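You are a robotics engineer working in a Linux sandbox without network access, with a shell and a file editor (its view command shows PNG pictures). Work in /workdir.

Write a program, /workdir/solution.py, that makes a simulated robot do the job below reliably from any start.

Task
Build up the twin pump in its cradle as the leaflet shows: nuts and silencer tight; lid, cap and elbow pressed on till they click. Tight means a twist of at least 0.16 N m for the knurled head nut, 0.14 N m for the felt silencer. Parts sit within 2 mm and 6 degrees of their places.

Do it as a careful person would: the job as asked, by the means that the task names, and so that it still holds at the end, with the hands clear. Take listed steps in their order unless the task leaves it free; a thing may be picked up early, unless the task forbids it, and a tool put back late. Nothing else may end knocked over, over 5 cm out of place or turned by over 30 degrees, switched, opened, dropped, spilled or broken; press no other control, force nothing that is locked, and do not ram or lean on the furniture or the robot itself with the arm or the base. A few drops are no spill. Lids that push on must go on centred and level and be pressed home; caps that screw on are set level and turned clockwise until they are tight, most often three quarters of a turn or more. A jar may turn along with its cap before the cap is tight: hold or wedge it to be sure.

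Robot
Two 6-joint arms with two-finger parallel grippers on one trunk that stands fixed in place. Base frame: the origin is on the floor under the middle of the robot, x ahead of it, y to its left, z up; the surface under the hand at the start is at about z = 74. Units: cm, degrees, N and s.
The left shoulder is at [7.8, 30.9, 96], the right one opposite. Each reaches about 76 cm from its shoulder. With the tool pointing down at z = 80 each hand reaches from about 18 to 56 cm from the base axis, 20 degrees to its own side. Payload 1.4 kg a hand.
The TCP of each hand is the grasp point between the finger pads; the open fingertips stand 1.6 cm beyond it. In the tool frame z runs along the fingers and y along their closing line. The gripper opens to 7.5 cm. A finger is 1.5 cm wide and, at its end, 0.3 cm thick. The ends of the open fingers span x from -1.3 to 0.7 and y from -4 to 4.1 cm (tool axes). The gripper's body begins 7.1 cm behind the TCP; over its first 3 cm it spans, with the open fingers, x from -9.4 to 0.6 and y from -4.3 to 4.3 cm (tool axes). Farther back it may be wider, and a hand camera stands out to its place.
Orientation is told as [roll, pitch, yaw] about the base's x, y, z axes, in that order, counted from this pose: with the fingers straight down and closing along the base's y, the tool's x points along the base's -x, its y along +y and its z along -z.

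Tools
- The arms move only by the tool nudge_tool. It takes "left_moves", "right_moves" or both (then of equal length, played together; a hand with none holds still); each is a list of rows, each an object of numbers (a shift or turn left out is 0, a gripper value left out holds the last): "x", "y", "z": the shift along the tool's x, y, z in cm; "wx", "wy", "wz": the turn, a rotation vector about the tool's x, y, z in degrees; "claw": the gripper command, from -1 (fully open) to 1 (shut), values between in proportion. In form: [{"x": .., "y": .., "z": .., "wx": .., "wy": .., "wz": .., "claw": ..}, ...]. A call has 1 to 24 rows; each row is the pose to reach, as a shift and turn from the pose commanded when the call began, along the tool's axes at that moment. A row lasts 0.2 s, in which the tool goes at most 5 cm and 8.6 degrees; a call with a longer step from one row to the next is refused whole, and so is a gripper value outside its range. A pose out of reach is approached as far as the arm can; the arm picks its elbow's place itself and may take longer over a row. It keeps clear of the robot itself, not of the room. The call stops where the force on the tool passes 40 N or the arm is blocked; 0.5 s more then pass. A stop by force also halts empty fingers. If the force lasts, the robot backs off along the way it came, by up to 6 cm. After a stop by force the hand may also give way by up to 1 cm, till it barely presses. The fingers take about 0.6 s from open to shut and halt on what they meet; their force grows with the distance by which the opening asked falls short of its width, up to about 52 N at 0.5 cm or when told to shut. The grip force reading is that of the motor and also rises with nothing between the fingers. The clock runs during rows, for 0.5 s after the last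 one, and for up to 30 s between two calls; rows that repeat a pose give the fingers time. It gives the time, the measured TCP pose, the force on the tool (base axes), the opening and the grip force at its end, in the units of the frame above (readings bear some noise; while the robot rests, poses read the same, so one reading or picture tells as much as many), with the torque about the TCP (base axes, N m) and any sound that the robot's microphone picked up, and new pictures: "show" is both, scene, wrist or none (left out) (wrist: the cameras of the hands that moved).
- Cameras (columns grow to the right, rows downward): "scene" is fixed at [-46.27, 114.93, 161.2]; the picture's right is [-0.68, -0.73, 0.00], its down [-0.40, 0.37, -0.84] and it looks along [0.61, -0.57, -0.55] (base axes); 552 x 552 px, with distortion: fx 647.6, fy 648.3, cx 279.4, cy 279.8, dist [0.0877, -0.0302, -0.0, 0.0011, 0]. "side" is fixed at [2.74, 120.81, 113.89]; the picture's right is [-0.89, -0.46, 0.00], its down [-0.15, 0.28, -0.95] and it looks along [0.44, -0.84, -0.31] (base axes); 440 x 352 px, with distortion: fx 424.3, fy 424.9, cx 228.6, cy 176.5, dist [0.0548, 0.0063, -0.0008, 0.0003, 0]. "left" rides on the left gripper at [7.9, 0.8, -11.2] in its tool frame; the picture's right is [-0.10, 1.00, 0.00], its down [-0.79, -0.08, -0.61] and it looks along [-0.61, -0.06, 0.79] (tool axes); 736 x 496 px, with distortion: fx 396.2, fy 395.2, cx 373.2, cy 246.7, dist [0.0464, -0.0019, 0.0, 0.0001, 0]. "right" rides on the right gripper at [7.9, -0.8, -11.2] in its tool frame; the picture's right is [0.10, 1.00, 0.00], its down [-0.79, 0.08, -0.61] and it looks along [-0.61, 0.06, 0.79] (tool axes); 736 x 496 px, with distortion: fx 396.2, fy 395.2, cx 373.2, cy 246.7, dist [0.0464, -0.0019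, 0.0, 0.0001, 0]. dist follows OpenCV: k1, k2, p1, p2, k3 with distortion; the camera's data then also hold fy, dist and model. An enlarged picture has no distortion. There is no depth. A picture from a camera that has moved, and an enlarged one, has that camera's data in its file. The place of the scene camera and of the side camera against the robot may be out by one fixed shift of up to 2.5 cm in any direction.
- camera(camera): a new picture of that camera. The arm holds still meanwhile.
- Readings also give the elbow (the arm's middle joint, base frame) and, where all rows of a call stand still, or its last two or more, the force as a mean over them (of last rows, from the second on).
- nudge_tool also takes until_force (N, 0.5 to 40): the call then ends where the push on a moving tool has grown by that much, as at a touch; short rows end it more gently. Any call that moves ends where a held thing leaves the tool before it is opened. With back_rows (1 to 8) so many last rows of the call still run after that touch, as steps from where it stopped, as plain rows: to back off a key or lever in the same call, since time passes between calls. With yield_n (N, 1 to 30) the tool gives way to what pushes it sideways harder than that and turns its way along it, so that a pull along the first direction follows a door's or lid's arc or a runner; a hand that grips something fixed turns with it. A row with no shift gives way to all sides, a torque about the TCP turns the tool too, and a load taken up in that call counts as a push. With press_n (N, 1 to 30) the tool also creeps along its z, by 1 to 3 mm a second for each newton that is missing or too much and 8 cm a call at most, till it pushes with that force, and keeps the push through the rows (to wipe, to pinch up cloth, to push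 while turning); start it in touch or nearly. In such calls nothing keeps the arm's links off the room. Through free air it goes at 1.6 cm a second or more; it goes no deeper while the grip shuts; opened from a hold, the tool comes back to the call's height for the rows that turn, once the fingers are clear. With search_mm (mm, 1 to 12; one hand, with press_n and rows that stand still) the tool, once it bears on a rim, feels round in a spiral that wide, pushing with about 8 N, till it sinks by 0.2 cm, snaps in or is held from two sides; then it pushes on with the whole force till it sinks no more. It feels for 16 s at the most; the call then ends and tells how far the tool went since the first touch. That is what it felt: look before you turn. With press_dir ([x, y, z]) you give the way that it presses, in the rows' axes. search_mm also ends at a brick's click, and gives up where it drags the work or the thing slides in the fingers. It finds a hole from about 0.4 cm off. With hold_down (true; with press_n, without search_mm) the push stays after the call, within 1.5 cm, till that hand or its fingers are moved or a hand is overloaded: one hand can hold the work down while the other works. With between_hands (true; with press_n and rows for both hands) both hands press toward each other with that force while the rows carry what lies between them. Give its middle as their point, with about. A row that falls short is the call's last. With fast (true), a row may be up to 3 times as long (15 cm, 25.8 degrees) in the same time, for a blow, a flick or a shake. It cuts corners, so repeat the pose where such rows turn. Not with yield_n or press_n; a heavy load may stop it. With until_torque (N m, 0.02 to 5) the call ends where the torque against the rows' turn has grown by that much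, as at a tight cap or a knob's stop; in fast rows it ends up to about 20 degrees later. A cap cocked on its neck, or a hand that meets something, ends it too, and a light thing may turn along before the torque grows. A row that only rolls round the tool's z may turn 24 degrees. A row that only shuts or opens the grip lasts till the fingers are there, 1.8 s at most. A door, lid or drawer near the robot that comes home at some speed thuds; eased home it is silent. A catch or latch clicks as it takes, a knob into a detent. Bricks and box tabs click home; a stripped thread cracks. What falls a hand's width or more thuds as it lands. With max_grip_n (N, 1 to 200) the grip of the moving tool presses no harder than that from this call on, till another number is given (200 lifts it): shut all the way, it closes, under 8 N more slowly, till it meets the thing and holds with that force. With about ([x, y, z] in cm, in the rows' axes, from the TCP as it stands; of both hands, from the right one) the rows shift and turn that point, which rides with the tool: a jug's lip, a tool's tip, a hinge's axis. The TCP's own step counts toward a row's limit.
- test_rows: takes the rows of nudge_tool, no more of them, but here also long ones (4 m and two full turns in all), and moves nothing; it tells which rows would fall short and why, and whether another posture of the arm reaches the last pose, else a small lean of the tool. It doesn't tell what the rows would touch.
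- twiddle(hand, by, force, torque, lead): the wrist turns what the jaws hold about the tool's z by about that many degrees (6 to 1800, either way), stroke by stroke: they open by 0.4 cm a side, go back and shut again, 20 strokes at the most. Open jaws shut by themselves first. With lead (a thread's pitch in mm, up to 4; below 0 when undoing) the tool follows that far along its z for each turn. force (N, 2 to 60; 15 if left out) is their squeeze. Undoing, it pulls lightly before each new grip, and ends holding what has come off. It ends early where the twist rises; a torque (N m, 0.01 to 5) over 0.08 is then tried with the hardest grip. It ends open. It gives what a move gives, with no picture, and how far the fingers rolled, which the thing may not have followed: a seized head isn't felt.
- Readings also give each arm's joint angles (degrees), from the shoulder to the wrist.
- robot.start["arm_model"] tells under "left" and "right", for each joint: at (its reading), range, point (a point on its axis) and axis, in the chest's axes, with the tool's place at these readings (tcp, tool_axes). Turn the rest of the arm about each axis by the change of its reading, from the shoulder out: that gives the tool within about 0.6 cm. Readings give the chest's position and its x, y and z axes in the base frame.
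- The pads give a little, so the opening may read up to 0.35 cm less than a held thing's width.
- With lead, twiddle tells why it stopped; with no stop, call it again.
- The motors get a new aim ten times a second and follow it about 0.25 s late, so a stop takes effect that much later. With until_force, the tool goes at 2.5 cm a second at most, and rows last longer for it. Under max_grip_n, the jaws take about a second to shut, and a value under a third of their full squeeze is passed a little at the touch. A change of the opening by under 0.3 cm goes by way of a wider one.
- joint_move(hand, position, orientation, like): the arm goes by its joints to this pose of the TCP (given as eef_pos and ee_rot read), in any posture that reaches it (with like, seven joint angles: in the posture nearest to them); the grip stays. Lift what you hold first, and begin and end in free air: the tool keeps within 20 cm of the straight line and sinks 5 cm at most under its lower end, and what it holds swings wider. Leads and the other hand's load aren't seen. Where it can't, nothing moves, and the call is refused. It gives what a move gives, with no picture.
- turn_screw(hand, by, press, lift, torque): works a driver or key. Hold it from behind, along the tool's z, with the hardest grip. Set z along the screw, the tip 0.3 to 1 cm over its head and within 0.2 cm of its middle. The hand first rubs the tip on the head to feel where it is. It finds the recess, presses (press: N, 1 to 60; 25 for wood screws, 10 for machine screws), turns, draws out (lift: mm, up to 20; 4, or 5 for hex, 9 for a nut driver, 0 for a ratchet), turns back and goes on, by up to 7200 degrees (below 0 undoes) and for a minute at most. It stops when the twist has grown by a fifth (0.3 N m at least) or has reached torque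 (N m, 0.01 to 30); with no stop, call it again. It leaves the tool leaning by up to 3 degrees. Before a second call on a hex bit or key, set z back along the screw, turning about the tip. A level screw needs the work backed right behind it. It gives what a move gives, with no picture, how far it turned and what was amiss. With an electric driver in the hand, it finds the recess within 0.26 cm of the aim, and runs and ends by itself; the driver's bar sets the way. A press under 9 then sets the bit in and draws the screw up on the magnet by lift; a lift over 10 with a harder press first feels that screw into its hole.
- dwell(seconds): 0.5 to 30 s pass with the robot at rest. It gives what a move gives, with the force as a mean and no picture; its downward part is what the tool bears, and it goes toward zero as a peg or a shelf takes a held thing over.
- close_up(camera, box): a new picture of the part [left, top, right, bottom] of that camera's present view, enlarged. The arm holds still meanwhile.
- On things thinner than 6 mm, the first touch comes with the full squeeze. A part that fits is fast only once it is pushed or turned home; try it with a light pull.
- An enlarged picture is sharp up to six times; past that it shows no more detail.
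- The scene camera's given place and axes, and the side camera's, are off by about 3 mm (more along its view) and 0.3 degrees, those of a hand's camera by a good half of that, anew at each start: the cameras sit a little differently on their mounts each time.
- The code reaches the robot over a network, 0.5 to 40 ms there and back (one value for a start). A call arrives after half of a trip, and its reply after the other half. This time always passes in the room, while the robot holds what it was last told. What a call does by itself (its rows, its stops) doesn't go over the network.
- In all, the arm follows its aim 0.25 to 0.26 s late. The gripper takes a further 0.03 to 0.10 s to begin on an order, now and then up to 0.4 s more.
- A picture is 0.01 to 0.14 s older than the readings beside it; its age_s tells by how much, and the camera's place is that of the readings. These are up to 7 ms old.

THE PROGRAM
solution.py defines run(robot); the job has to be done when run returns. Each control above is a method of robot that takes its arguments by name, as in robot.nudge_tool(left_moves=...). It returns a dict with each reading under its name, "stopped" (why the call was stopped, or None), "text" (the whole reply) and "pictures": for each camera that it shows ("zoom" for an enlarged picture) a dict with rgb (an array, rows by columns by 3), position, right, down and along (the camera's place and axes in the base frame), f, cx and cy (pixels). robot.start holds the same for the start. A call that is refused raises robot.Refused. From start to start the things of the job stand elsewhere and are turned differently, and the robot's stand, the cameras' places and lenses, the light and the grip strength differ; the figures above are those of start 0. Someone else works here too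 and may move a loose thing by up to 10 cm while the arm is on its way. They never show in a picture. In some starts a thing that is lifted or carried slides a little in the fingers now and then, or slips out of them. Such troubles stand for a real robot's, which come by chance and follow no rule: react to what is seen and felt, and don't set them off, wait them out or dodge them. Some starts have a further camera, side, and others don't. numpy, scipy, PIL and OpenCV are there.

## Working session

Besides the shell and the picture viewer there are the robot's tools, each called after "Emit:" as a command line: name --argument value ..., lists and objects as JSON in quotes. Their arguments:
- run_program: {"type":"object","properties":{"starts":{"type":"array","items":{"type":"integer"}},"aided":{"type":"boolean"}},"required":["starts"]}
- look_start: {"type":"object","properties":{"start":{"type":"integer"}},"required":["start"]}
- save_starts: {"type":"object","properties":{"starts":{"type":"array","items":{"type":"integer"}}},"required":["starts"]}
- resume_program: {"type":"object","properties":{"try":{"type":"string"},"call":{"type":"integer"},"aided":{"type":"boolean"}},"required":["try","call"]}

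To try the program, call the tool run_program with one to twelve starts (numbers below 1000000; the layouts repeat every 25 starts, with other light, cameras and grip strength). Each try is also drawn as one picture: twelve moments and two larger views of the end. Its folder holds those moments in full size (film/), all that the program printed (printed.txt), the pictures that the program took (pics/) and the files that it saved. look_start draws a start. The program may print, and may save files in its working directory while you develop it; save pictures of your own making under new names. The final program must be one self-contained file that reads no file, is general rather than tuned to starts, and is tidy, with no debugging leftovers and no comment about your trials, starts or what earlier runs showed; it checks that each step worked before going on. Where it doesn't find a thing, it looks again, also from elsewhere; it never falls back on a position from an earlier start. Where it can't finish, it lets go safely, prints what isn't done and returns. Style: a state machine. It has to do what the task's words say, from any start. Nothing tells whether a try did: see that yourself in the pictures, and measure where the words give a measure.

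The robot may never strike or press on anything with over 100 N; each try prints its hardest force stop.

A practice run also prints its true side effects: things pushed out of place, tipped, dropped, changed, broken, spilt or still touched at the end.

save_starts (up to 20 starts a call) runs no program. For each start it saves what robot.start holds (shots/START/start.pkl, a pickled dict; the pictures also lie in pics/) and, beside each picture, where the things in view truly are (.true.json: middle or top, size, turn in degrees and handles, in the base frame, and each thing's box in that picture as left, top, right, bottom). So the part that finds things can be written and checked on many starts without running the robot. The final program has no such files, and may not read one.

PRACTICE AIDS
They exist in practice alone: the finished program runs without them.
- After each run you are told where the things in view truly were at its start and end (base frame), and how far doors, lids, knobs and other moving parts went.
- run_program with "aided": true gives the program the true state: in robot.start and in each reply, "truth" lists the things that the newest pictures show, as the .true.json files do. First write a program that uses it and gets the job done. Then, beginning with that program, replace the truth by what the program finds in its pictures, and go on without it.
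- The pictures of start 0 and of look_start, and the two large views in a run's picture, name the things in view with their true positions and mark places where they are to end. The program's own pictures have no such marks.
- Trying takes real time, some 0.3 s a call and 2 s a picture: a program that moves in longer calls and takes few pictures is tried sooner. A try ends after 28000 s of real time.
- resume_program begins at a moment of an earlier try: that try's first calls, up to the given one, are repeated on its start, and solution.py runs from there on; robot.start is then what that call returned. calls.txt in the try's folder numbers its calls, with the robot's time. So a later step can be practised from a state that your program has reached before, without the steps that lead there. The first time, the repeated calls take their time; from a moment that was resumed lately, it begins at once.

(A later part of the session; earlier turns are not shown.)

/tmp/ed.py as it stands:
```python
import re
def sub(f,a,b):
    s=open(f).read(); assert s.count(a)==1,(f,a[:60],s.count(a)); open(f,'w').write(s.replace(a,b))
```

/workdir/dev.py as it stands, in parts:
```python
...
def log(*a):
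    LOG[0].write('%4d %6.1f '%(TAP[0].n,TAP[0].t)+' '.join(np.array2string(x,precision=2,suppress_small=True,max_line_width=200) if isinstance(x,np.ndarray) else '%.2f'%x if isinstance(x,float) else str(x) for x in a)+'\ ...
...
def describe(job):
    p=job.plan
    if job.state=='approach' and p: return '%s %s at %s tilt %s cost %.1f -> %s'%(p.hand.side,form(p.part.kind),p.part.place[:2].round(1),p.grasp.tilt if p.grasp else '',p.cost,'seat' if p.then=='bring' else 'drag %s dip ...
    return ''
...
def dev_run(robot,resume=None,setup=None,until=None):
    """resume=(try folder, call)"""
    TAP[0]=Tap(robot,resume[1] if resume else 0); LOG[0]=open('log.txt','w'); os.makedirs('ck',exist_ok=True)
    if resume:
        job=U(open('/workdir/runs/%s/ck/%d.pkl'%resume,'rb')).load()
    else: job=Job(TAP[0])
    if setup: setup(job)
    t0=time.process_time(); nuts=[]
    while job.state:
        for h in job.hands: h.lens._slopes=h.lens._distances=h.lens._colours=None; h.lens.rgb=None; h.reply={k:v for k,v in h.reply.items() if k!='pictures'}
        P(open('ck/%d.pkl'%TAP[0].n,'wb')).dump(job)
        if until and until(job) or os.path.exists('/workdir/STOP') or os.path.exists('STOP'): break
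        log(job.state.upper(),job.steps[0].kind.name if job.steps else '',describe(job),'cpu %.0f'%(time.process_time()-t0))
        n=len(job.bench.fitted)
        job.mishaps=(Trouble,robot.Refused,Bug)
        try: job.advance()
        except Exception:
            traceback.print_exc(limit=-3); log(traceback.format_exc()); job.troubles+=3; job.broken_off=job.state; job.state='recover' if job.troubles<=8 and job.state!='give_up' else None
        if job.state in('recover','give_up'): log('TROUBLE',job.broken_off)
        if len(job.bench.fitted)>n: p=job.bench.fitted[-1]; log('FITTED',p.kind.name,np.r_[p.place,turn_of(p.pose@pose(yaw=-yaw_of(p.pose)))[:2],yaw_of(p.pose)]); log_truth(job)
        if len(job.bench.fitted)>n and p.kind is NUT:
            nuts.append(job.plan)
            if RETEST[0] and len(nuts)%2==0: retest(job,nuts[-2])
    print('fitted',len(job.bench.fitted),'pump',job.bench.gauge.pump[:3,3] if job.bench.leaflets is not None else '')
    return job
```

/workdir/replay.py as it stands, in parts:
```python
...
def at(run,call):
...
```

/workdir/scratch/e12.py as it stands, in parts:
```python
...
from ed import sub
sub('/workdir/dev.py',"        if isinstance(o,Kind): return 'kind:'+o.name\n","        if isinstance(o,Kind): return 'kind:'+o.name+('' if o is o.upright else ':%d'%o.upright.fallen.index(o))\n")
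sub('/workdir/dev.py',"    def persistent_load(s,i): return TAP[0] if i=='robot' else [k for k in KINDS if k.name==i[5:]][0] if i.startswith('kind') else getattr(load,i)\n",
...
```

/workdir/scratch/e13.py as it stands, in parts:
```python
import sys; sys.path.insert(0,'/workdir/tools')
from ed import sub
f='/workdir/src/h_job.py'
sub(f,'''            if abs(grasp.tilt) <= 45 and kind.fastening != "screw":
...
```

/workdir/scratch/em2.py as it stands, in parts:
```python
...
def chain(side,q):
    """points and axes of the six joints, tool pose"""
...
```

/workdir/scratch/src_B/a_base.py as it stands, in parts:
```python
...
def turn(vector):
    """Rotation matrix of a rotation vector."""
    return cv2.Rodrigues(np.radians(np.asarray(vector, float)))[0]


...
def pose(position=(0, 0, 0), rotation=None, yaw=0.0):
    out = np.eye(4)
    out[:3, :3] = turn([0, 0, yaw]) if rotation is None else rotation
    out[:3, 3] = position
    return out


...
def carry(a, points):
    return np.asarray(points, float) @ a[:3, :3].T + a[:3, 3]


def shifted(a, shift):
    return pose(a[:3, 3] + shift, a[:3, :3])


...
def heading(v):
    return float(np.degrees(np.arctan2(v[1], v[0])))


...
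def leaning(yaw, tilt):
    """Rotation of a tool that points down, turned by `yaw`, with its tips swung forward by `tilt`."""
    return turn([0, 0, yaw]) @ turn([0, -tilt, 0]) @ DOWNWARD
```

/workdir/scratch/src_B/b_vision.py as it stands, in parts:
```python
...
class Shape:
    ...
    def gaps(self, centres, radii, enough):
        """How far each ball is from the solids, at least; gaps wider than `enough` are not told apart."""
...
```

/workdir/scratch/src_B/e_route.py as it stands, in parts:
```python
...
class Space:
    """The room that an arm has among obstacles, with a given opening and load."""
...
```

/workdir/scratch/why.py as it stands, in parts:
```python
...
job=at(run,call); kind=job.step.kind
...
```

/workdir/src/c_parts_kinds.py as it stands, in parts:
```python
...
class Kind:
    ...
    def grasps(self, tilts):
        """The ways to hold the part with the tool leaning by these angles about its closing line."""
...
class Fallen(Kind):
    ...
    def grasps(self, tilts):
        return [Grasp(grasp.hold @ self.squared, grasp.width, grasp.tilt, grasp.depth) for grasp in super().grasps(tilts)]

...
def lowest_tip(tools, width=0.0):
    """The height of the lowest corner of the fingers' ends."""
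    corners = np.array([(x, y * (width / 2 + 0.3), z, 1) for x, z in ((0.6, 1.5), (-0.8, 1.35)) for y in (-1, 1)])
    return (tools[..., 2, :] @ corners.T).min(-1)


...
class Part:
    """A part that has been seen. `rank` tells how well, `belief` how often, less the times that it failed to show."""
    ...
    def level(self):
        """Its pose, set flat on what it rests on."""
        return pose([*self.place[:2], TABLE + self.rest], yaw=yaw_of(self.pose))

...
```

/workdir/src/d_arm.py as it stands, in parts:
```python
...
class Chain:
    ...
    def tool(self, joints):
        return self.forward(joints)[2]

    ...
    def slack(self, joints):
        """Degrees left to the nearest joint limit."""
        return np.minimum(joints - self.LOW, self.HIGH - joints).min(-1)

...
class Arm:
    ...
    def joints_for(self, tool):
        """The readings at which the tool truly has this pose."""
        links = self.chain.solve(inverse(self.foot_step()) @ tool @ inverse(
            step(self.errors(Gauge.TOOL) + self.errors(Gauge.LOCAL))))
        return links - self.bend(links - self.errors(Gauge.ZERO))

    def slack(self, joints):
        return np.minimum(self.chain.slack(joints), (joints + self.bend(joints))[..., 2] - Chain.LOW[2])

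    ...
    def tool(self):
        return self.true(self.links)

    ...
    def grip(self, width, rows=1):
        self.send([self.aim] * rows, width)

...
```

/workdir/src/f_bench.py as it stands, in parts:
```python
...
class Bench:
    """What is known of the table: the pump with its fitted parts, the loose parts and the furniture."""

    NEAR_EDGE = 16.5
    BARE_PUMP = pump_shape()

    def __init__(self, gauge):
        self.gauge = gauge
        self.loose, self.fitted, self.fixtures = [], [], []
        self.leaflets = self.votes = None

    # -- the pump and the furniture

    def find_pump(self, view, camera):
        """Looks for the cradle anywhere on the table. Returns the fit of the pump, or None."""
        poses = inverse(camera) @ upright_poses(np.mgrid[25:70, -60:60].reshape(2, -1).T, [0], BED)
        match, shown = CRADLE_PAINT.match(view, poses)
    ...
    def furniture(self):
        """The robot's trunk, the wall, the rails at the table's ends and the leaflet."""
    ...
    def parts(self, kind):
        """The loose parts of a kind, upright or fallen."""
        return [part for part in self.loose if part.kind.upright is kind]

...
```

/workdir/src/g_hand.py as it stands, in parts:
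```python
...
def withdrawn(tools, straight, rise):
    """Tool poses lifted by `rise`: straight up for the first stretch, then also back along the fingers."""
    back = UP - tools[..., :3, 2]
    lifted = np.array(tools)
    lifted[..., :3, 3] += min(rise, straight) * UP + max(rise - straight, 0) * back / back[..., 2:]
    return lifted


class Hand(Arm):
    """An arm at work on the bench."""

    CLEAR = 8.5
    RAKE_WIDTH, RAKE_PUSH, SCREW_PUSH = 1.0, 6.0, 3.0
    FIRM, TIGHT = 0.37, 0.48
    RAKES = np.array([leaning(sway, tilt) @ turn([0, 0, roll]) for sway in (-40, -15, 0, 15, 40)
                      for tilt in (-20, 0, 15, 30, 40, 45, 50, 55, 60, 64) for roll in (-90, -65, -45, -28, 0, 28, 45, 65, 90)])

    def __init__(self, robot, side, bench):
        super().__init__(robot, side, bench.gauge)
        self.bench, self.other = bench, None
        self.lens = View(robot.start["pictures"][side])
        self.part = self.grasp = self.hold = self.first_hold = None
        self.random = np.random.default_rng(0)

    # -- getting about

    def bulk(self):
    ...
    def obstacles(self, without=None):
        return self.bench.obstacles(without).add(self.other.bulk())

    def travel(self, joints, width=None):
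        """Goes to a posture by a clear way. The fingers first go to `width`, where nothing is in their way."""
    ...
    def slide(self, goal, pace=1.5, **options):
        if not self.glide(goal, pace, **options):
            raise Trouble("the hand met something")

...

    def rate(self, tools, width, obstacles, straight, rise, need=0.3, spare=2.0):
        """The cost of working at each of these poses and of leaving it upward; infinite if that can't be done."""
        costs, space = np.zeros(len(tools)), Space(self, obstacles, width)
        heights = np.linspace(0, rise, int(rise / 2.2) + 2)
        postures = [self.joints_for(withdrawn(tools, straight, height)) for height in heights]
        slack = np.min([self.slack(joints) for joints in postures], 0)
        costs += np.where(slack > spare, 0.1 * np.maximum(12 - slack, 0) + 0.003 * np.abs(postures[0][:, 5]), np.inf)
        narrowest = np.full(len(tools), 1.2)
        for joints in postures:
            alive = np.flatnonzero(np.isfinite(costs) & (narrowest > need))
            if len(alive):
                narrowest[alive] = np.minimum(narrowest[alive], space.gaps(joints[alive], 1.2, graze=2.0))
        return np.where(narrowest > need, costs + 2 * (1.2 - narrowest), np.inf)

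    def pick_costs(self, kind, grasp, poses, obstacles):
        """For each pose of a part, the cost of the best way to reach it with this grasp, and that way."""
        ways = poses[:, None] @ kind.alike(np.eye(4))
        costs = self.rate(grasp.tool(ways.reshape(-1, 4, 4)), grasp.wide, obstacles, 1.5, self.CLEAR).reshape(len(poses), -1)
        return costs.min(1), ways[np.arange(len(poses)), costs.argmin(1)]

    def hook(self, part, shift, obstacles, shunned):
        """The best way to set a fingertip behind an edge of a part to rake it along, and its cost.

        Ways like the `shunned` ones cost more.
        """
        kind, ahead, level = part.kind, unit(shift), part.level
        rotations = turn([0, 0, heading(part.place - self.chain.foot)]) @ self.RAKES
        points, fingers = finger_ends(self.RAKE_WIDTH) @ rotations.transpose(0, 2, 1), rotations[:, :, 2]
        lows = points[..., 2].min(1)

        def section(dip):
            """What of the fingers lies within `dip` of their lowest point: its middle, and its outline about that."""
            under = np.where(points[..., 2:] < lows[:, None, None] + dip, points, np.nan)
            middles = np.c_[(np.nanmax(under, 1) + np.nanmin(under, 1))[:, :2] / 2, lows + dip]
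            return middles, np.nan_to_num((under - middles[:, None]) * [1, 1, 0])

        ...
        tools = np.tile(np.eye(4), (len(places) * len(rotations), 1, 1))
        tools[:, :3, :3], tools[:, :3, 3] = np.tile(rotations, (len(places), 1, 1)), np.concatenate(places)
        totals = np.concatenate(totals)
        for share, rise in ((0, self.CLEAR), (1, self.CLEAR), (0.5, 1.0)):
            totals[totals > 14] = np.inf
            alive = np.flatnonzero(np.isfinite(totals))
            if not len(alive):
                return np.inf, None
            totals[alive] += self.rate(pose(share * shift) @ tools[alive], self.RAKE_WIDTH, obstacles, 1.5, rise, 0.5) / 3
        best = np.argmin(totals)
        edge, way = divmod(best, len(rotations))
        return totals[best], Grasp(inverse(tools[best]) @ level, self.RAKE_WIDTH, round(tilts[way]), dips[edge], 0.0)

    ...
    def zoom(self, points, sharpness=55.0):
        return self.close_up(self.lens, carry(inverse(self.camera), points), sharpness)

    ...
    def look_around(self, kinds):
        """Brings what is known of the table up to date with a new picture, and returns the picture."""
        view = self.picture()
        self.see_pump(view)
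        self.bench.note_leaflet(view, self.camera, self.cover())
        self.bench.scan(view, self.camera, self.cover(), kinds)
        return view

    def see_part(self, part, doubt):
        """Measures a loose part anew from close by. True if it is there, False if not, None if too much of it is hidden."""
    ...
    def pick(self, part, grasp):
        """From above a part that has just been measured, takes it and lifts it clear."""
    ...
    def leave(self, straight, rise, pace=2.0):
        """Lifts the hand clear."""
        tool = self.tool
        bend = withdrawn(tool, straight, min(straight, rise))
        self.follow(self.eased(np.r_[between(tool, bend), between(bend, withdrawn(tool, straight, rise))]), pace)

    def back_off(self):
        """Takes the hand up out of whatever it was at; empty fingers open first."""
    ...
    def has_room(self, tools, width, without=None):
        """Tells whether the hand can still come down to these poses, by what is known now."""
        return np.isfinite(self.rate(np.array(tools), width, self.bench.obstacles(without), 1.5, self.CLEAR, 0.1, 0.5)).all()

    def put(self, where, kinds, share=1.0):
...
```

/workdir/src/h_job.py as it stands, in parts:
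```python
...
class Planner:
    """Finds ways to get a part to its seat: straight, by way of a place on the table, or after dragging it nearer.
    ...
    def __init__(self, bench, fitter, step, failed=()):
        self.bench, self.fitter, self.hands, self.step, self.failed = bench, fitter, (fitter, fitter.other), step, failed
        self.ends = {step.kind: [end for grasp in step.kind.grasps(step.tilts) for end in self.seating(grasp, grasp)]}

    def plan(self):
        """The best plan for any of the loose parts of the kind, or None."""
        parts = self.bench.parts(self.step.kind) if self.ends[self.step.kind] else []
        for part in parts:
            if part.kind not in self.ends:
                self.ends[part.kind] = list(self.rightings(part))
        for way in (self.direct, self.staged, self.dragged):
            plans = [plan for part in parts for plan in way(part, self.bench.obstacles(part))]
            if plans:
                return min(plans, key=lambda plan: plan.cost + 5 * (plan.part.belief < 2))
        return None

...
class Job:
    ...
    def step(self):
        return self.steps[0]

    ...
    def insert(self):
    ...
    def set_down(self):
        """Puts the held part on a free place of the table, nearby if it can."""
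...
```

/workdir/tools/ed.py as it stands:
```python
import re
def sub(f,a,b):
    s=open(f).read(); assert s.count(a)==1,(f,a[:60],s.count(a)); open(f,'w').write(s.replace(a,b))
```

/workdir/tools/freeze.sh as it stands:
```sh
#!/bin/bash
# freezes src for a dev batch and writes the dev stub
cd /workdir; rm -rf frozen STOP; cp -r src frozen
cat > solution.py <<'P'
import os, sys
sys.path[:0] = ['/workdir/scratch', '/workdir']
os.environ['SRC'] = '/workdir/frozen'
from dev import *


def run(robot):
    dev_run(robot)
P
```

```bash
cd /workdir; sed -n 556,582p runs/029_start135/log.txt | cut -c1-150 | grep -v "fit pump" | head -20; cat > scratch/t135.py <<'E'
from replay import *
run=sys.argv[1]; job=at(run,int(sys.argv[2])); B=job.bench
for x,y,yaw in [(18.5,-8.6,-60),(18.5,-8.6,0),(18.5,-8.6,90),(18.5,-8.6,45),(18.5,-25,-60),(18.5,-25,10),(19.5,30,80),(19.5,15,20)]:
  B.loose=[p for p in B.loose if p.kind is not REED]+[Part(REED,pose([x,y,TABLE],yaw=yaw))]
  t=time.process_time(); pl=Planner(B,job.fitter,job.step).plan(); job.plan=pl; job.state='approach'; print(x,y,yaw,pl and describe(job),'%.0f'%(time.process_time()-t))
E
./py scratch/t135.py 029_start135 575;  ./py scratch/why.py 029_start135 575 18.5 -8.6 -60 0
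```

```text
 549  696.1 CHOOSE reed valve  cpu 151
 551  703.8    grip 7.50 -> 7.28 0.10
 553  708.9    scan 11 sure 11 []
 554  710.9    grip 7.50 -> 7.28 0.10
 556  713.3    scan 11 sure 11 []
 558  721.7    grip 7.50 -> 7.49 0.10
 560  724.9    scan 11 sure 11 []
 562  729.2    scan 11 sure 11 []
 564  733.9    scan 11 sure 11 []
 566  738.2    scan 11 sure 11 []
 568  741.4    scan 11 sure 11 []
 570  747.5    scan 11 sure 11 []
 572  751.6    scan 11 sure 11 []
 575  760.3    scan 12 sure 11 [('reed valve', [18.0, -9.0])]
 575  760.3 TROUBLE choose
 575  760.3 RECOVER reed valve  cpu 194
 576  789.5    bear [0. 0. 0.] [23.84 -2.55 96.41] [ 1.3 -3.4  1.9] 2
18.5 -8.6 -60 None 27
18.5 -8.6 0 right reed valve at [18.5 -8.6] tilt -30 cost 2.6 -> [25.5 -7.9] 2
18.5 -8.6 90 right reed valve at [18.5 -8.6] tilt -30 cost 3.2 -> [25.5 -5.9] 2
18.5 -8.6 45 None 27
18.5 -25 -60 None 24
18.5 -25 10 right reed valve at [ 18.5 -25. ] tilt -35 cost 3.5 -> [25.5 -9.9] 2
19.5 30 80 None 4
19.5 15 20 None 14
[18.5 -8.6 74. ] -59.99999999999999 0.0 1
left [(-30, 3.41, -60, 35, np.float64(-0.3), np.float64(0.9), np.float64(-0.3)), (-30, 3.41, 120, 14, np.float64(-7.1), np.float64(0.9), np.float64(-7.1)), (-20, 3.41, -60, 31, np.float64(-0.6), np.float64(1.3), np.float64(-0.6)), (-20, 3.41, 120, 23, np.float64(-6.1), np.float64(1.3), np.float64(-6.1)), (-10, 3.41, -60, 27, np.float64(-1.5), np.float64(1.6), np.float64(-1.5)), (-10, 3.41, 120, 29, np.float64(-5.9), np.float64(1.6), np.float64(-5.9)), (0, 3.41, -60, 23, np.float64(-2.8), np.float64(2.0), np.float64(-2.8)), (0, 3.41, 120, 34, np.float64(-4.9), np.float64(2.0), np.float64(-4.9)), (10, 3.41, -60, 18, np.float64(-4.1), np.float64(2.0), np.float64(-4.1)), (10, 3.41, 120, 37, np.float64(-5.3), np.float64(2.0), np.float64(-5.3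)), (20, 3.41, -60, 12, np.float64(-5.3), np.float64(2.0), np.float64(-5.3)), (20, 3.41, 120, 36, np.float64(-5.2), np.float64(2.0), np.float64(-5.2)), (30, 3.41, -60, 5, np.float64(-5.9), np.float64(1.8), np.float64(-5.9)), (30, 3.41, 120, 30, np.float64(-4.6), np.float64(1.8), np.float64(-4.6)), (40, 3.41, -60, -3, np.float64(-5.4), np.float64(1.7), np.float64(-5.4)), (40, 3.41, 120, 23, np.float64(-3.1), np.float64(1.7), np.float64(-3.1)), (50, 3.41, 120, 15, np.float64(-1.6), np.float64(1.0), np.float64(-1.6)), (-10, 1.2, -60, 9, np.float64(-3.0), np.float64(1.8), np.float64(-3.0)), (0, 1.2, -60, 28, np.float64(-3.7), np.float64(2.2), np.float64(-3.7)), (10, 1.2, -60, 44, np.float64(-4.4), np.float64(2.2), np.float64(-4.4)), (20, 1.2, -60, 60, np.float64(-5.1), np.float64(2.1), np.float64(-5.1)), (30, 1.2, -60, 53, np.float64(-5.6), np.float64(2.0), np.float64(-5.6)), (40, 1.2, -60, 41, np.float64(-5.5), np.float64(1.8), np.float64(-5.5)), (50, 1.2, -60, 29, np.float64(-5.7), np.float64(1.1), np.float64(-5.7))]
right [(-30, 3.41, -60, 14, np.float64(-0.4), np.float64(0.9), np.float64(-0.4)), (-20, 3.41, -60, 25, np.float64(-0.5), np.float64(1.3), np.float64(-0.5)), (-10, 3.41, -60, 35, np.float64(-1.1), np.float64(1.6), np.float64(-1.1)), (0, 3.41, -60, 44, np.float64(-2.4), np.float64(2.0), np.float64(-2.4)), (10, 3.41, -60, 35, np.float64(-3.7), np.float64(2.0), np.float64(-3.7)), (20, 3.41, -60, 26, np.float64(-4.9), np.float64(2.0), np.float64(-4.9)), (30, 3.41, -60, 18, np.float64(-5.7), np.float64(1.8), np.float64(-5.7)), (40, 3.41, -60, 10, np.float64(-5.7), np.float64(1.7), np.float64(-5.7)), (50, 3.41, -60, 3, np.float64(-5.3), np.float64(1.0), np.float64(-5.3)), (-30, 1.2, -60, 26, np.float64(-1.1), np.float64(1.1), np.float64(-1.1)), (-30, 1.2, 120, 23, np.float64(-7.0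), np.float64(1.1), np.float64(-7.0)), (-20, 1.2, -60, 24, np.float64(-1.9), np.float64(1.5), np.float64(-1.9)), (-20, 1.2, 120, 32, np.float64(-6.3), np.float64(1.5), np.float64(-6.3)), (-10, 1.2, -60, 17, np.float64(-2.6), np.float64(1.8), np.float64(-2.6)), (-10, 1.2, 120, 39, np.float64(-5.9), np.float64(1.8), np.float64(-5.9)), (0, 1.2, -60, 10, np.float64(-3.3), np.float64(2.2), np.float64(-3.3)), (0, 1.2, 120, 41, np.float64(-5.0), np.float64(2.2), np.float64(-5.0)), (10, 1.2, -60, 2, np.float64(-4.1), np.float64(2.2), np.float64(-4.1)), (10, 1.2, 120, 35, np.float64(-5.1), np.float64(2.2), np.float64(-5.1)), (20, 1.2, 120, 30, np.float64(-4.4), np.float64(2.1), np.float64(-4.4)), (30, 1.2, 120, 27, np.float64(-3.6), np.float64(2.0), np.float64(-3.6)), (40, 1.2, 120, 25, np.float64(-2.7), np.float64(1.8), np.float64(-2.7)), (50, 1.2, 120, 19, np.float64(-1.8), np.float64(1.1), np.float64(-1.8))]
[('nut', [31.0, -14.0]), ('reed valve', [18.0, -9.0])] [ 61.55 -27.71  74.  ] [ 83.55  14.29 101.  ]
```

```bash
cd /workdir; cat > scratch/e14.py <<'E'
import sys; sys.path.insert(0,'/workdir/tools')
from ed import sub
f='/workdir/src/g_hand.py'
sub(f,'''for roll in (-90, -65, -45, -28, 0, 28, 45, 65, 90)])
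''','''for roll in (-90, -65, -45, -28, 0, 28, 45, 65, 90)])
    TRUNK_RAKES = np.array([leaning(sway, tilt) @ turn([0, 0, roll]) for sway in (-25, 0, 25)
                            for tilt in (-40, -30) for roll in (-45, -20, 0, 20, 45)])
''')
sub(f,'''        rotations = turn([0, 0, heading(part.place - self.chain.foot)]) @ self.RAKES
''','''        rotations = np.r_[turn([0, 0, heading(part.place - self.chain.foot)]) @ self.RAKES, self.TRUNK_RAKES]
''')
E
./py scratch/e14.py; ./py scratch/t135.py 029_start135 575
```

```text
18.5 -8.6 -60 None 28
18.5 -8.6 0 right reed valve at [18.5 -8.6] tilt -30 cost 2.6 -> [25.5 -7.9] 2
18.5 -8.6 90 right reed valve at [18.5 -8.6] tilt -30 cost 3.2 -> [25.5 -5.9] 2
18.5 -8.6 45 None 29
18.5 -25 -60 None 24
18.5 -25 10 right reed valve at [ 18.5 -25. ] tilt -35 cost 3.5 -> [25.5 -9.9] 2
19.5 30 80 None 4
19.5 15 20 None 14
```

```bash
cd /workdir; cat > scratch/t135b.py <<'E'
from replay import *
job=at('029_start135',575); B=job.bench; B.loose=[p for p in B.loose if p.kind is not REED]; ob=B.obstacles()
G=[(a,b,c) for a in range(-60,61,15) for b in range(-45,-10,4) for c in range(-90,91,15)]
R=np.array([leaning(a,b)@turn([0,0,c]) for a,b,c in G])
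for h in job.hands:
 for P in ([17,-8.6,74.2],[17,-25,74.2],[17.5,15,74.2],[17.5,30,74.2]):
  T=np.tile(np.eye(4),(len(R),1,1)); T[:,:3,:3]=R; T[:,:3,3]=P-R[:,:,2]*1.5
  js=[h.joints_for(withdrawn(T,1.5,z)) for z in (0,3,6,8.5)]; sl=np.min([h.slack(j) for j in js],0); sp=Space(h,ob,1.0); g=np.min([sp.gaps(j,1.2,2.0) for j in js],0)
  g[sl<2]=-9; o=np.argsort(-g)[:6]; print(h.side,P,[(G[k],round(float(g[k]),1)) for k in o if g[k]>-9])
E
./py scratch/t135b.py
```

```text
left [17, -8.6, 74.2] [((15, -45, 90), 0.3), ((15, -37, 15), 0.3), ((15, -45, 75), 0.3), ((0, -37, 0), 0.2), ((15, -45, 60), 0.2), ((15, -41, 45), 0.2)]
left [17, -25, 74.2] [((45, -41, 30), -0.4), ((30, -41, 0), -0.4), ((45, -37, 45), -0.5), ((30, -41, -15), -0.5), ((45, -37, 30), -0.5), ((30, -37, 0), -0.5)]
left [17.5, 15, 74.2] [((0, -33, 90), 0.5), ((0, -13, 0), 0.3), ((0, -29, 75), 0.3), ((15, -29, 90), 0.3), ((-30, -37, 45), 0.3), ((15, -13, 15), 0.3)]
left [17.5, 30, 74.2] [((30, -37, -60), 0.3), ((30, -41, -60), 0.3), ((30, -33, -45), 0.2), ((30, -37, -45), 0.1), ((30, -33, -30), -0.1), ((45, -33, 15), -0.1)]
right [17, -8.6, 74.2] [((0, -45, -90), 0.5), ((-15, -45, -90), 0.5), ((0, -45, -75), 0.5), ((-15, -45, -75), 0.5), ((0, -41, -90), 0.4), ((-15, -41, -90), 0.4)]
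right [17, -25, 74.2] [((-15, -45, -90), 0.6), ((0, -45, -90), 0.6), ((-30, -45, -90), 0.5), ((-15, -45, -75), 0.5), ((15, -45, -75), 0.5), ((0, -45, -75), 0.5)]
right [17.5, 15, 74.2] [((-30, -13, -30), 0.0), ((-45, -13, -45), -0.1), ((-45, -17, -45), -0.1), ((-60, -17, -60), -0.1), ((-15, -13, -30), -0.1), ((-45, -17, -30), -0.1)]
right [17.5, 30, 74.2] [((-60, -29, -30), -1.0), ((-60, -37, -45), -1.0), ((-60, -33, -45), -1.0), ((-60, -37, -60), -1.3), ((-60, -33, -30), -1.4), ((-60, -41, -45), -1.4)]
```

```bash
cd /workdir; cat > scratch/e15.py <<'E'
import sys; sys.path.insert(0,'/workdir/tools')
from ed import sub
f='/workdir/src/g_hand.py'
sub(f,'''for sway in (-25, 0, 25)
                            for tilt in (-40, -30) for roll in (-45, -20, 0, 20, 45)])
''','''for sway in (-30, -10, 10, 30)
                            for tilt in (-45, -37, -32) for roll in (-90, -60, -10, 10, 60, 90)])
''')
sub(f,"        costs = self.rate(grasp.tool(ways.reshape(-1, 4, 4)), grasp.wide, obstacles, 1.5, self.CLEAR).reshape(len(poses), -1)\n",
"        costs = self.rate(grasp.tool(ways.reshape(-1, 4, 4)), grasp.wide, obstacles, 1.5, self.CLEAR, self.bench.margin)\n        costs = costs.reshape(len(poses), -1)\n")
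sub(f,"straight, rise, need=0.3, spare=2.0):","straight, rise, need, spare=2.0):")
sub(f,"self.RAKE_WIDTH, obstacles, 1.5, rise, 0.5) / 3","self.RAKE_WIDTH, obstacles, 1.5, rise,\n                                       1.6 * self.bench.margin) / 3")
sub(f,"        return np.isfinite(self.rate(np.array(tools), width, self.bench.obstacles(without), 1.5, self.CLEAR, 0.1, 0.5)).all()\n",
"        obstacles = self.bench.obstacles(without)\n        return np.isfinite(self.rate(np.array(tools), width, obstacles, 1.5, self.CLEAR, self.bench.margin - 0.2, 0.5)).all()\n")
f='/workdir/src/f_bench.py'
sub(f,'''    """What is known of the table: the pump with its fitted parts, the loose parts and the furniture."""

    NEAR_EDGE = 16.5
''','''    """What is known of the table: the pump with its fitted parts, the loose parts and the furniture.

    `margin` is the gap that the hands keep to all this when they go for a part: the usual one, or the least.
    """

    NEAR_EDGE = 16.5
    MARGINS = 0.3, 0.08
''')
sub(f,"        self.gauge = gauge\n","        self.gauge, self.margin = gauge, self.MARGINS[0]\n")
f='/workdir/src/h_job.py'
sub(f,'''        for way in (self.direct, self.staged, self.dragged):
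            plans''','''        for margin, way in itertools.product(Bench.MARGINS, (self.direct, self.staged, self.dragged)):
            self.bench.margin = margin
            plans''')
sub(f,'''        self.ends = {step.kind:''','''        bench.margin = Bench.MARGINS[0]
        self.ends = {step.kind:''')
E
./py scratch/e15.py; grep -n "\.rate(" src/*.py | cut -c1-190; ./py scratch/t135.py 029_start135 575
```

```text
src/g_hand.py:89:        costs = self.rate(grasp.tool(ways.reshape(-1, 4, 4)), grasp.wide, obstacles, 1.5, self.CLEAR, self.bench.margin)
src/g_hand.py:132:            totals[alive] += self.rate(pose(share * shift) @ tools[alive], self.RAKE_WIDTH, obstacles, 1.5, rise,
src/g_hand.py:349:        return np.isfinite(self.rate(np.array(tools), width, obstacles, 1.5, self.CLEAR, self.bench.margin - 0.2, 0.5)).all()
src/g_hand.py:470:        return (self.rate(tools, width, obstacles, 20, 1.0, 0.1) < 3.2) & (self.joints_for(tools)[:, 2] > Chain.BEND + 28)
src/h_job.py:61:        costs = fitter.rate(tools, grasp.loose, obstacles, 20, self.step.clear, 0.05)
18.5 -8.6 -60 right reed valve at [18.5 -8.6] tilt -35 cost 5.4 -> [25.5 -5.9] 36
18.5 -8.6 0 right reed valve at [18.5 -8.6] tilt -30 cost 2.6 -> [25.5 -7.9] 3
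18.5 -8.6 90 right reed valve at [18.5 -8.6] tilt -30 cost 3.2 -> [25.5 -5.9] 2
18.5 -8.6 45 right reed valve at [18.5 -8.6] tilt -30 cost 4.3 -> [25.5 -7.9] 35
18.5 -25 -60 right reed valve at [ 18.5 -25. ] tilt -35 cost 5.5 -> [25.5 -5.9] 32
18.5 -25 10 right reed valve at [ 18.5 -25. ] tilt -35 cost 3.5 -> [25.5 -9.9] 2
19.5 30 80 None 9
19.5 15 20 right reed valve at [19.5 15. ] tilt 50 cost 6.0 -> drag [  3.4 -12.6] dip 0.6 32
```

```bash
cd /workdir; (timeout 400 ./py scratch/dry.py 8 3 > tmp_a.txt 2>&1 &) ; timeout 400 ./py scratch/dry.py 0 10 > tmp_b.txt 2>&1; sleep 5; cut -c1-200 tmp_a.txt | tail -12; cut -c1-200 tmp_b.txt | tail -12
```

```text
The pump is built up.
== 8 20  calls 601 t 932 cpu 115
The pump is built up.
== 0 20  calls 458 t 729 cpu 51
The pump is built up.
== 10 20  calls 552 t 866 cpu 75
```

```bash
cd /workdir; cat > scratch/e16.py <<'E'
import sys; sys.path.insert(0,'/workdir/tools')
from ed import sub
f='/workdir/dev.py'
sub(f,"    if setup: setup(job)\n    t0=","    if setup: setup(job)\n    return dev_loop(job,robot,until)\ndef dev_loop(job,robot,until=None):\n    t0=")
open(f,'a').write('''def knock(job,kind,by=-62):
    """dev only: lays a part over without telling the bench"""
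    P=Planner(job.bench,job.fitter,job.step); B=job.bench
    for part in B.parts(kind):
        ob=B.obstacles(part); best=None
        for h in job.hands:
            for g in kind.grasps([40,35,30]):
                c,w=h.pick_costs(kind,g,part.level[None],ob)
                if np.isfinite(c[0]):
                    t=shifted(g.tool(w[0]),1.0*UP); t2=t@pose(rotation=turn([0,-by,0])); t2b=t@pose(rotation=turn([0,by,0]))
                    t2=max((t2,t2b),key=lambda t:-t[2,2])
                    c=c[0]+h.rate(t2[None],g.wide,ob,1.5,6,0.1)[0]
                    if np.isfinite(c) and (best is None or c<best[0]): best=c,h,g,w[0],t2
        if best: break
    if not best: log('KNOCK impossible',kind.name); return False
    c,h,g,w,t2=best; part.pose=w; log('KNOCK',kind.name,part.place)
    try:
        job.use(h).travel(h.joints_for(withdrawn(g.tool(part.level),1.5,Hand.CLEAR)),g.wide); h.look_around(job.needed); h.see_part(part,0.6)
        old=part.pose; h.pick(part,g)
        h.slide(shifted(t2,5*UP),2.0); low=carry(t2@h.hold,kind.hull)[:,2].min(); h.slide(shifted(t2,max(TABLE+0.5-low,TABLE+0.6-lowest_tip(t2))*UP),1.0)
        h.grip(g.wide,3); h.part=None; h.leave(1.5,9); part.pose=old; B.loose.append(part); h.zoom(carry(old,kind.hull)+np.sign(kind.hull-.1)*4); return True
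    except Trouble as t:
        log('KNOCK failed',t); h.grip(g.wide); h.part=None; h.back_off(); return False
''')
E
./py scratch/e16.py; tools/freeze.sh; cat > solution.py <<'P'
import os, sys
sys.path[:0] = ['/workdir/scratch', '/workdir']
os.environ['SRC'] = '/workdir/frozen'
from dev import *


def run(robot):
    job = dev_run(robot, until=lambda j: j.state == 'choose')
    for kind in (CAPACITOR, SILENCER, ELBOW, NUT):
        first = [s for s in job.steps if s.kind is kind][0]
        job.steps.remove(first); job.steps.insert(0, first); job.moves = job.troubles = 0; job.failed = []; job.state = 'choose'
        if not knock(job, kind):
            continue
        if kind is NUT:
            job.bench.loose = [p for p in job.bench.loose if p.kind is not NUT or p is job.bench.loose[-1]]
            job.steps = [s for s in job.steps if s.kind is not NUT or s is first]
        stood = []
        def until(j):
            stood.append(j.state)
            return j.step is not first or j.moves > 7 or j.troubles > 3 or kind is not CAPACITOR and (j.state == 'insert' or 'stand_up' in stood and j.state == 'take')
        dev_loop(job, robot, until)
        log('END', kind.name, job.state)
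        h = [h for h in job.hands if h.part]
        if h:
            try:
                job.set_down()
            except Trouble as t:
                log('set_down failed', t); break
P
```

```text
(no output)
```

Emit:
run_program --starts '[0,3,5,12]' --aided true

```text
start 0: the program ran to its end; ended at 182 s after 79 calls; force stops 0; side effects: none; picture: runs/030_start0/film.png
truly, at the start (base frame, cm): twin cylinder sleeve middle [56.2, 54.7, 75.6], turned 103.0 degrees; pegged valve plate middle [58.3, 40.6, 74.8], turned 69.0 degrees; reed valve middle [26.2, 67.3, 74.4], turned 17.0 degrees; head gasket middle [35.5, 68.0, 75.8], turned -90.0 degrees; black intake head middle [33.5, 46.3, 75.1], turned -164.0 degrees; twin cylinder sleeve middle [25.5, -6.5, 75.6], turned -122.0 degrees; pegged valve plate middle [45.1, -6.6, 74.8], turned -75.0 degrees; reed valve middle [31.5, 8.5, 74.4], turned -76.0 degrees; head gasket middle [52.0, -16.0, 75.8], turned -90.0 degrees; silver outlet head middle [31.9, -27.3, 75.1], turned 65.0 degrees; copper link pipe middle [24.0, 26.0, 76.4], turned -90.0 degrees; twin pump capacitor middle [61.6, 28.7, 77.6], turned -36.0 degrees; knurled head nut middle [57.2, 48.7, 74.7], turned 30.0 degrees; knurled head nut middle [59.3, 75.6, 74.7], turned -131.0 degrees; knurled head nut middle [50.9, 13.6, 74.7], turned 96.0 degrees; knurled head nut middle [36.6, -16.9, 74.7], turned 35.0 degrees
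truly, at the end (base frame, cm): twin cylinder sleeve middle [56.2, 54.7, 75.6], turned 103.0 degrees; pegged valve plate middle [58.3, 40.6, 74.8], turned 69.0 degrees; reed valve middle [26.2, 67.3, 74.4], turned 17.0 degrees; head gasket middle [35.5, 68.0, 75.8], turned -90.0 degrees; black intake head middle [33.5, 46.3, 75.1], turned -164.0 degrees; twin cylinder sleeve middle [25.5, -6.5, 75.6], turned -122.0 degrees; pegged valve plate middle [45.1, -6.6, 74.8], turned -75.0 degrees; reed valve middle [31.5, 8.5, 74.4], turned -76.0 degrees; head gasket middle [52.0, -16.0, 75.8], turned -90.0 degrees; silver outlet head middle [31.9, -27.3, 75.1], turned 65.0 degrees; copper link pipe middle [24.0, 26.0, 76.4], turned -90.0 degrees; twin pump capacitor middle [61.6, 28.7, 77.6], turned -36.0 degrees; knurled head nut middle [57.2, 48.7, 74.7], turned 30.0 degrees; knurled head nut middle [59.3, 75.6, 74.7], turned -131.0 degrees; knurled head nut middle [50.9, 13.6, 74.7], turned 96.0 degrees; knurled head nut middle [40.1, -25.6, 74.7], turned 38.0 degrees
fitted 0 pump [39.02 25.79 74.27]

start 3: the program ran to its end; ended at 190 s after 75 calls; force stops 0; side effects: none; picture: runs/030_start3/film.png
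truly, at the start (base frame, cm): twin cylinder sleeve middle [23.7, 45.1, 75.6], turned 41.0 degrees; pegged valve plate middle [65.3, 19.3, 74.8], turned 98.0 degrees; reed valve middle [31.2, 39.3, 74.4], turned 47.0 degrees; head gasket middle [40.5, 63.0, 75.8], turned -90.0 degrees; black intake head middle [73.4, 57.4, 75.1], turned -47.0 degrees; twin cylinder sleeve middle [56.2, 27.8, 75.6], turned -170.0 degrees; pegged valve plate middle [35.4, -1.4, 74.8], turned 111.0 degrees; reed valve middle [32.8, 9.2, 74.4], turned 90.0 degrees; head gasket middle [57.0, -21.0, 75.8], turned -90.0 degrees; silver outlet head middle [33.9, -29.9, 75.1], turned -137.0 degrees; copper link pipe middle [29.0, 21.0, 76.4], turned -90.0 degrees; twin pump capacitor middle [65.4, 48.3, 77.6], turned -7.0 degrees; knurled head nut middle [37.5, 41.0, 74.7], turned 122.0 degrees; knurled head nut middle [52.9, 60.8, 74.7], turned -148.0 degrees; knurled head nut middle [46.5, 1.4, 74.7], turned 110.0 degrees; knurled head nut middle [55.1, -11.1, 74.7], turned 161.0 degrees
truly, at the end (base frame, cm): twin cylinder sleeve middle [23.7, 45.1, 75.6], turned 41.0 degrees; pegged valve plate middle [65.3, 19.3, 74.8], turned 98.0 degrees; reed valve middle [31.2, 39.3, 74.4], turned 47.0 degrees; head gasket middle [40.5, 63.0, 75.8], turned -90.0 degrees; black intake head middle [73.4, 57.4, 75.1], turned -47.0 degrees; twin cylinder sleeve middle [56.2, 27.8, 75.6], turned -170.0 degrees; pegged valve plate middle [35.4, -1.4, 74.8], turned 111.0 degrees; reed valve middle [32.8, 9.2, 74.4], turned 90.0 degrees; head gasket middle [57.0, -21.0, 75.8], turned -90.0 degrees; silver outlet head middle [33.9, -29.9, 75.1], turned -137.0 degrees; copper link pipe middle [29.0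, 21.0, 76.4], turned -90.0 degrees; twin pump capacitor middle [65.4, 48.3, 77.6], turned -7.0 degrees; knurled head nut middle [37.5, 41.0, 74.7], turned 122.0 degrees; knurled head nut middle [52.9, 60.8, 74.7], turned -148.0 degrees; knurled head nut middle [46.5, 1.4, 74.7], turned 110.0 degrees; knurled head nut middle [55.1, -11.1, 74.7], turned 161.0 degrees
fitted 0 pump [43.46 20.67 74.27]

start 5: the program ran to its end; ended at 395 s after 191 calls; force stops 0; side effects: none; picture: runs/030_start5/film.png
truly, at the start (base frame, cm): twin cylinder sleeve middle [59.7, 52.6, 75.6], turned 50.0 degrees; pegged valve plate middle [41.5, 60.7, 74.8], turned -96.0 degrees; reed valve middle [29.4, 46.4, 74.4], turned -42.0 degrees; head gasket middle [40.5, 73.0, 75.8], turned -90.0 degrees; black intake head middle [56.1, 76.8, 75.1], turned -71.0 degrees; twin cylinder sleeve middle [42.5, -3.3, 75.6], turned 96.0 degrees; pegged valve plate middle [30.7, -2.3, 74.8], turned 28.0 degrees; reed valve middle [55.8, 25.8, 74.4], turned 5.0 degrees; head gasket middle [57.0, -11.0, 75.8], turned -90.0 degrees; silver outlet head middle [56.7, -1.5, 75.1], turned 98.0 degrees; copper link pipe middle [29.0, 31.0, 76.4], turned -90.0 degrees; twin pump capacitor middle [52.9, 44.0, 77.6], turned -4.0 degrees; knurled head nut middle [23.1, 39.3, 74.7], turned 130.0 degrees; knurled head nut middle [54.5, 31.8, 74.7], turned 87.0 degrees; knurled head nut middle [33.8, 26.1, 74.7], turned -167.0 degrees; knurled head nut middle [44.2, -11.5, 74.7], turned 178.0 degrees
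truly, at the end (base frame, cm): twin cylinder sleeve middle [59.7, 52.6, 75.6], turned 50.0 degrees; pegged valve plate middle [41.5, 60.7, 74.8], turned -96.0 degrees; reed valve middle [29.4, 46.4, 74.4], turned -42.0 degrees; head gasket middle [40.5, 73.0, 75.8], turned -90.0 degrees; black intake head middle [56.1, 76.8, 75.1], turned -71.0 degrees; twin cylinder sleeve middle [42.5, -3.3, 75.6], turned 96.0 degrees; pegged valve plate middle [30.7, -2.3, 74.8], turned 28.0 degrees; reed valve middle [55.8, 25.8, 74.4], turned 5.0 degrees; head gasket middle [57.0, -11.0, 75.8], turned -90.0 degrees; silver outlet head middle [56.7, -1.5, 75.1], turned 98.0 degrees; copper link pipe middle [29.0, 31.0, 76.4], turned -90.0 degrees; twin pump capacitor middle [52.9, 44.0, 77.6], turned -4.0 degrees; knurled head nut middle [46.4, 46.9, 74.7], turned 44.0 degrees; knurled head nut middle [54.5, 31.8, 74.7], turned 87.0 degrees; knurled head nut middle [33.8, 26.1, 74.7], turned -167.0 degrees; felt silencer middle [25.4, -9.2, 76.8], turned -143.0 degrees
fitted 0 pump [43.7  30.71 74.28]
fitted 0 pump [43.85 30.68 74.21]
fitted 0 pump [43.87 30.65 74.21]

start 12: the program ran to its end; ended at 244 s after 118 calls; force stops 0; side effects: none; picture: runs/030_start12/film.png
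truly, at the start (base frame, cm): twin cylinder sleeve middle [66.1, 27.6, 75.6], turned -150.0 degrees; pegged valve plate middle [38.1, 39.9, 74.8], turned -95.0 degrees; reed valve middle [32.2, 54.1, 74.4], turned 56.0 degrees; head gasket middle [40.5, 63.0, 75.8], turned -90.0 degrees; black intake head middle [67.9, 60.0, 75.1], turned -64.0 degrees; twin cylinder sleeve middle [33.5, 2.4, 75.6], turned -66.0 degrees; pegged valve plate middle [50.6, 1.9, 74.8], turned -106.0 degrees; reed valve middle [54.0, -6.7, 74.4], turned -178.0 degrees; head gasket middle [57.0, -21.0, 75.8], turned -90.0 degrees; silver outlet head middle [43.7, -15.0, 75.1], turned -50.0 degrees; copper link pipe middle [29.0, 21.0, 76.4], turned -90.0 degrees; twin pump capacitor middle [56.2, 20.4, 77.6], turned -44.0 degrees; knurled head nut middle [50.7, 41.1, 74.7], turned 125.0 degrees; knurled head nut middle [51.3, 36.8, 74.7], turned -65.0 degrees; knurled head nut middle [62.4, -11.5, 74.7], turned 178.0 degrees; knurled head nut middle [40.5, 4.5, 74.7], turned -41.0 degrees
truly, at the end (base frame, cm): twin cylinder sleeve middle [66.1, 27.6, 75.6], turned -150.0 degrees; pegged valve plate middle [38.1, 39.9, 74.8], turned -95.0 degrees; reed valve middle [32.2, 54.1, 74.4], turned 56.0 degrees; head gasket middle [40.5, 63.0, 75.8], turned -90.0 degrees; black intake head middle [67.9, 60.0, 75.1], turned -64.0 degrees; twin cylinder sleeve middle [33.5, 2.4, 75.6], turned -66.0 degrees; pegged valve plate middle [50.6, 1.9, 74.8], turned -106.0 degrees; reed valve middle [54.0, -6.7, 74.4], turned -178.0 degrees; head gasket middle [57.0, -21.0, 75.8], turned -90.0 degrees; silver outlet head middle [43.7, -15.0, 75.1], turned -50.0 degrees; copper link pipe middle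 [29.0, 21.0, 76.4], turned -90.0 degrees; twin pump capacitor middle [56.2, 20.4, 77.6], turned -44.0 degrees; knurled head nut middle [50.7, 41.1, 74.7], turned 125.0 degrees; knurled head nut middle [51.3, 36.8, 74.7], turned -65.0 degrees; knurled head nut middle [62.4, -11.5, 74.7], turned 178.0 degrees; knurled head nut middle [40.5, 4.5, 74.7], turned -41.0 degrees
fitted 0 pump [42.94 21.11 74.28]
fitted 0 pump [42.95 21.22 74.27]
```

```bash
cd /workdir; for s in 0 3 5 12; do echo == $s; grep -h "^ *[0-9]* *[0-9.]* [A-Z]" runs/030_start$s/log.txt | grep -v "PREPARE\|FIND_PUMP\|CALIB\|SURVEY" | cut -c1-130; cat runs/030_start$s/printed.txt | head -8; done
```

```text
== 0
  68  161.4 KNOCK impossible capacitor
  68  161.4 KNOCK impossible silencer
  68  161.4 KNOCK impossible elbow
  68  161.4 KNOCK nut [ 37.21 -16.94  74.  ]
  75  177.6 KNOCK failed the nut is no longer there
fitted 0 pump [39.02 25.79 74.27]
== 3
  75  189.8 KNOCK impossible capacitor
  75  189.8 KNOCK impossible silencer
  75  189.8 KNOCK impossible elbow
  75  189.8 KNOCK impossible nut
fitted 0 pump [43.46 20.67 74.27]
== 5
  63  153.7 KNOCK impossible capacitor
  63  153.7 KNOCK silencer [31.45 13.65 74.  ]
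  84  186.7 CHOOSE silencer  cpu 0
  84  186.7 APPROACH silencer left silencer at [31.5 13.8] tilt 20 cost 1.8 -> seat cpu 1
  90  197.5 CHOOSE silencer  cpu 8
  90  197.5 APPROACH silencer right silencer~0 at [31.7 13.4] tilt 40 cost 8.6 -> [25.5 -9.3] cpu 23
  99  236.1 CHOOSE silencer  cpu 32
  99  236.1 APPROACH silencer right silencer~0 at [31.5 13.4] tilt 48 cost 8.6 -> [25.5 -9.3] cpu 48
 103  259.2 TAKE silencer  cpu 51
 117  275.9 STAND_UP silencer  cpu 52
 130  296.3 CHOOSE silencer  cpu 54
 130  296.3 APPROACH silencer left silencer at [25.6 -9.2] tilt 20 cost 1.8 -> seat cpu 55
 135  305.8 END silencer take
 135  305.8 KNOCK impossible elbow
 135  305.8 KNOCK nut [23.94 39.17 74.  ]
 156  338.5 CHOOSE nut  cpu 0
 156  338.5 APPROACH nut left nut at [24.  39.2] tilt 10 cost 1.9 -> seat cpu 1
 162  351.4 CHOOSE nut  cpu 8
 162  351.4 APPROACH nut left nut at [24.1 37.1] tilt 20 cost 2.1 -> seat cpu 8
 166  362.2 TAKE nut  cpu 10
 177  374.1 BRING nut  cpu 11
 179  377.6 END nut insert
fitted 0 pump [43.7  30.71 74.28]
fitted 0 pump [43.85 30.68 74.21]
fitted 0 pump [43.87 30.65 74.21]
== 12
  60  138.9 KNOCK impossible capacitor
  60  138.9 KNOCK impossible silencer
  60  138.9 KNOCK elbow [ 26.62 -11.7   74.  ]
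  79  169.3 CHOOSE elbow  cpu 0
  79  169.3 APPROACH elbow left elbow at [ 26.6 -11.5] tilt 0 cost 1.0 -> seat cpu 1
  87  192.2 CHOOSE elbow  cpu 8
  87  192.2 APPROACH elbow left elbow~1 at [ 27.3 -13.4] tilt 35 cost 0.6 -> seat cpu 10
  91  202.1 TAKE elbow  cpu 14
 101  215.6 BRING elbow  cpu 15
 104  222.4 END elbow insert
 118  244.1 KNOCK impossible nut
fitted 0 pump [42.94 21.11 74.28]
fitted 0 pump [42.95 21.22 74.27]
```

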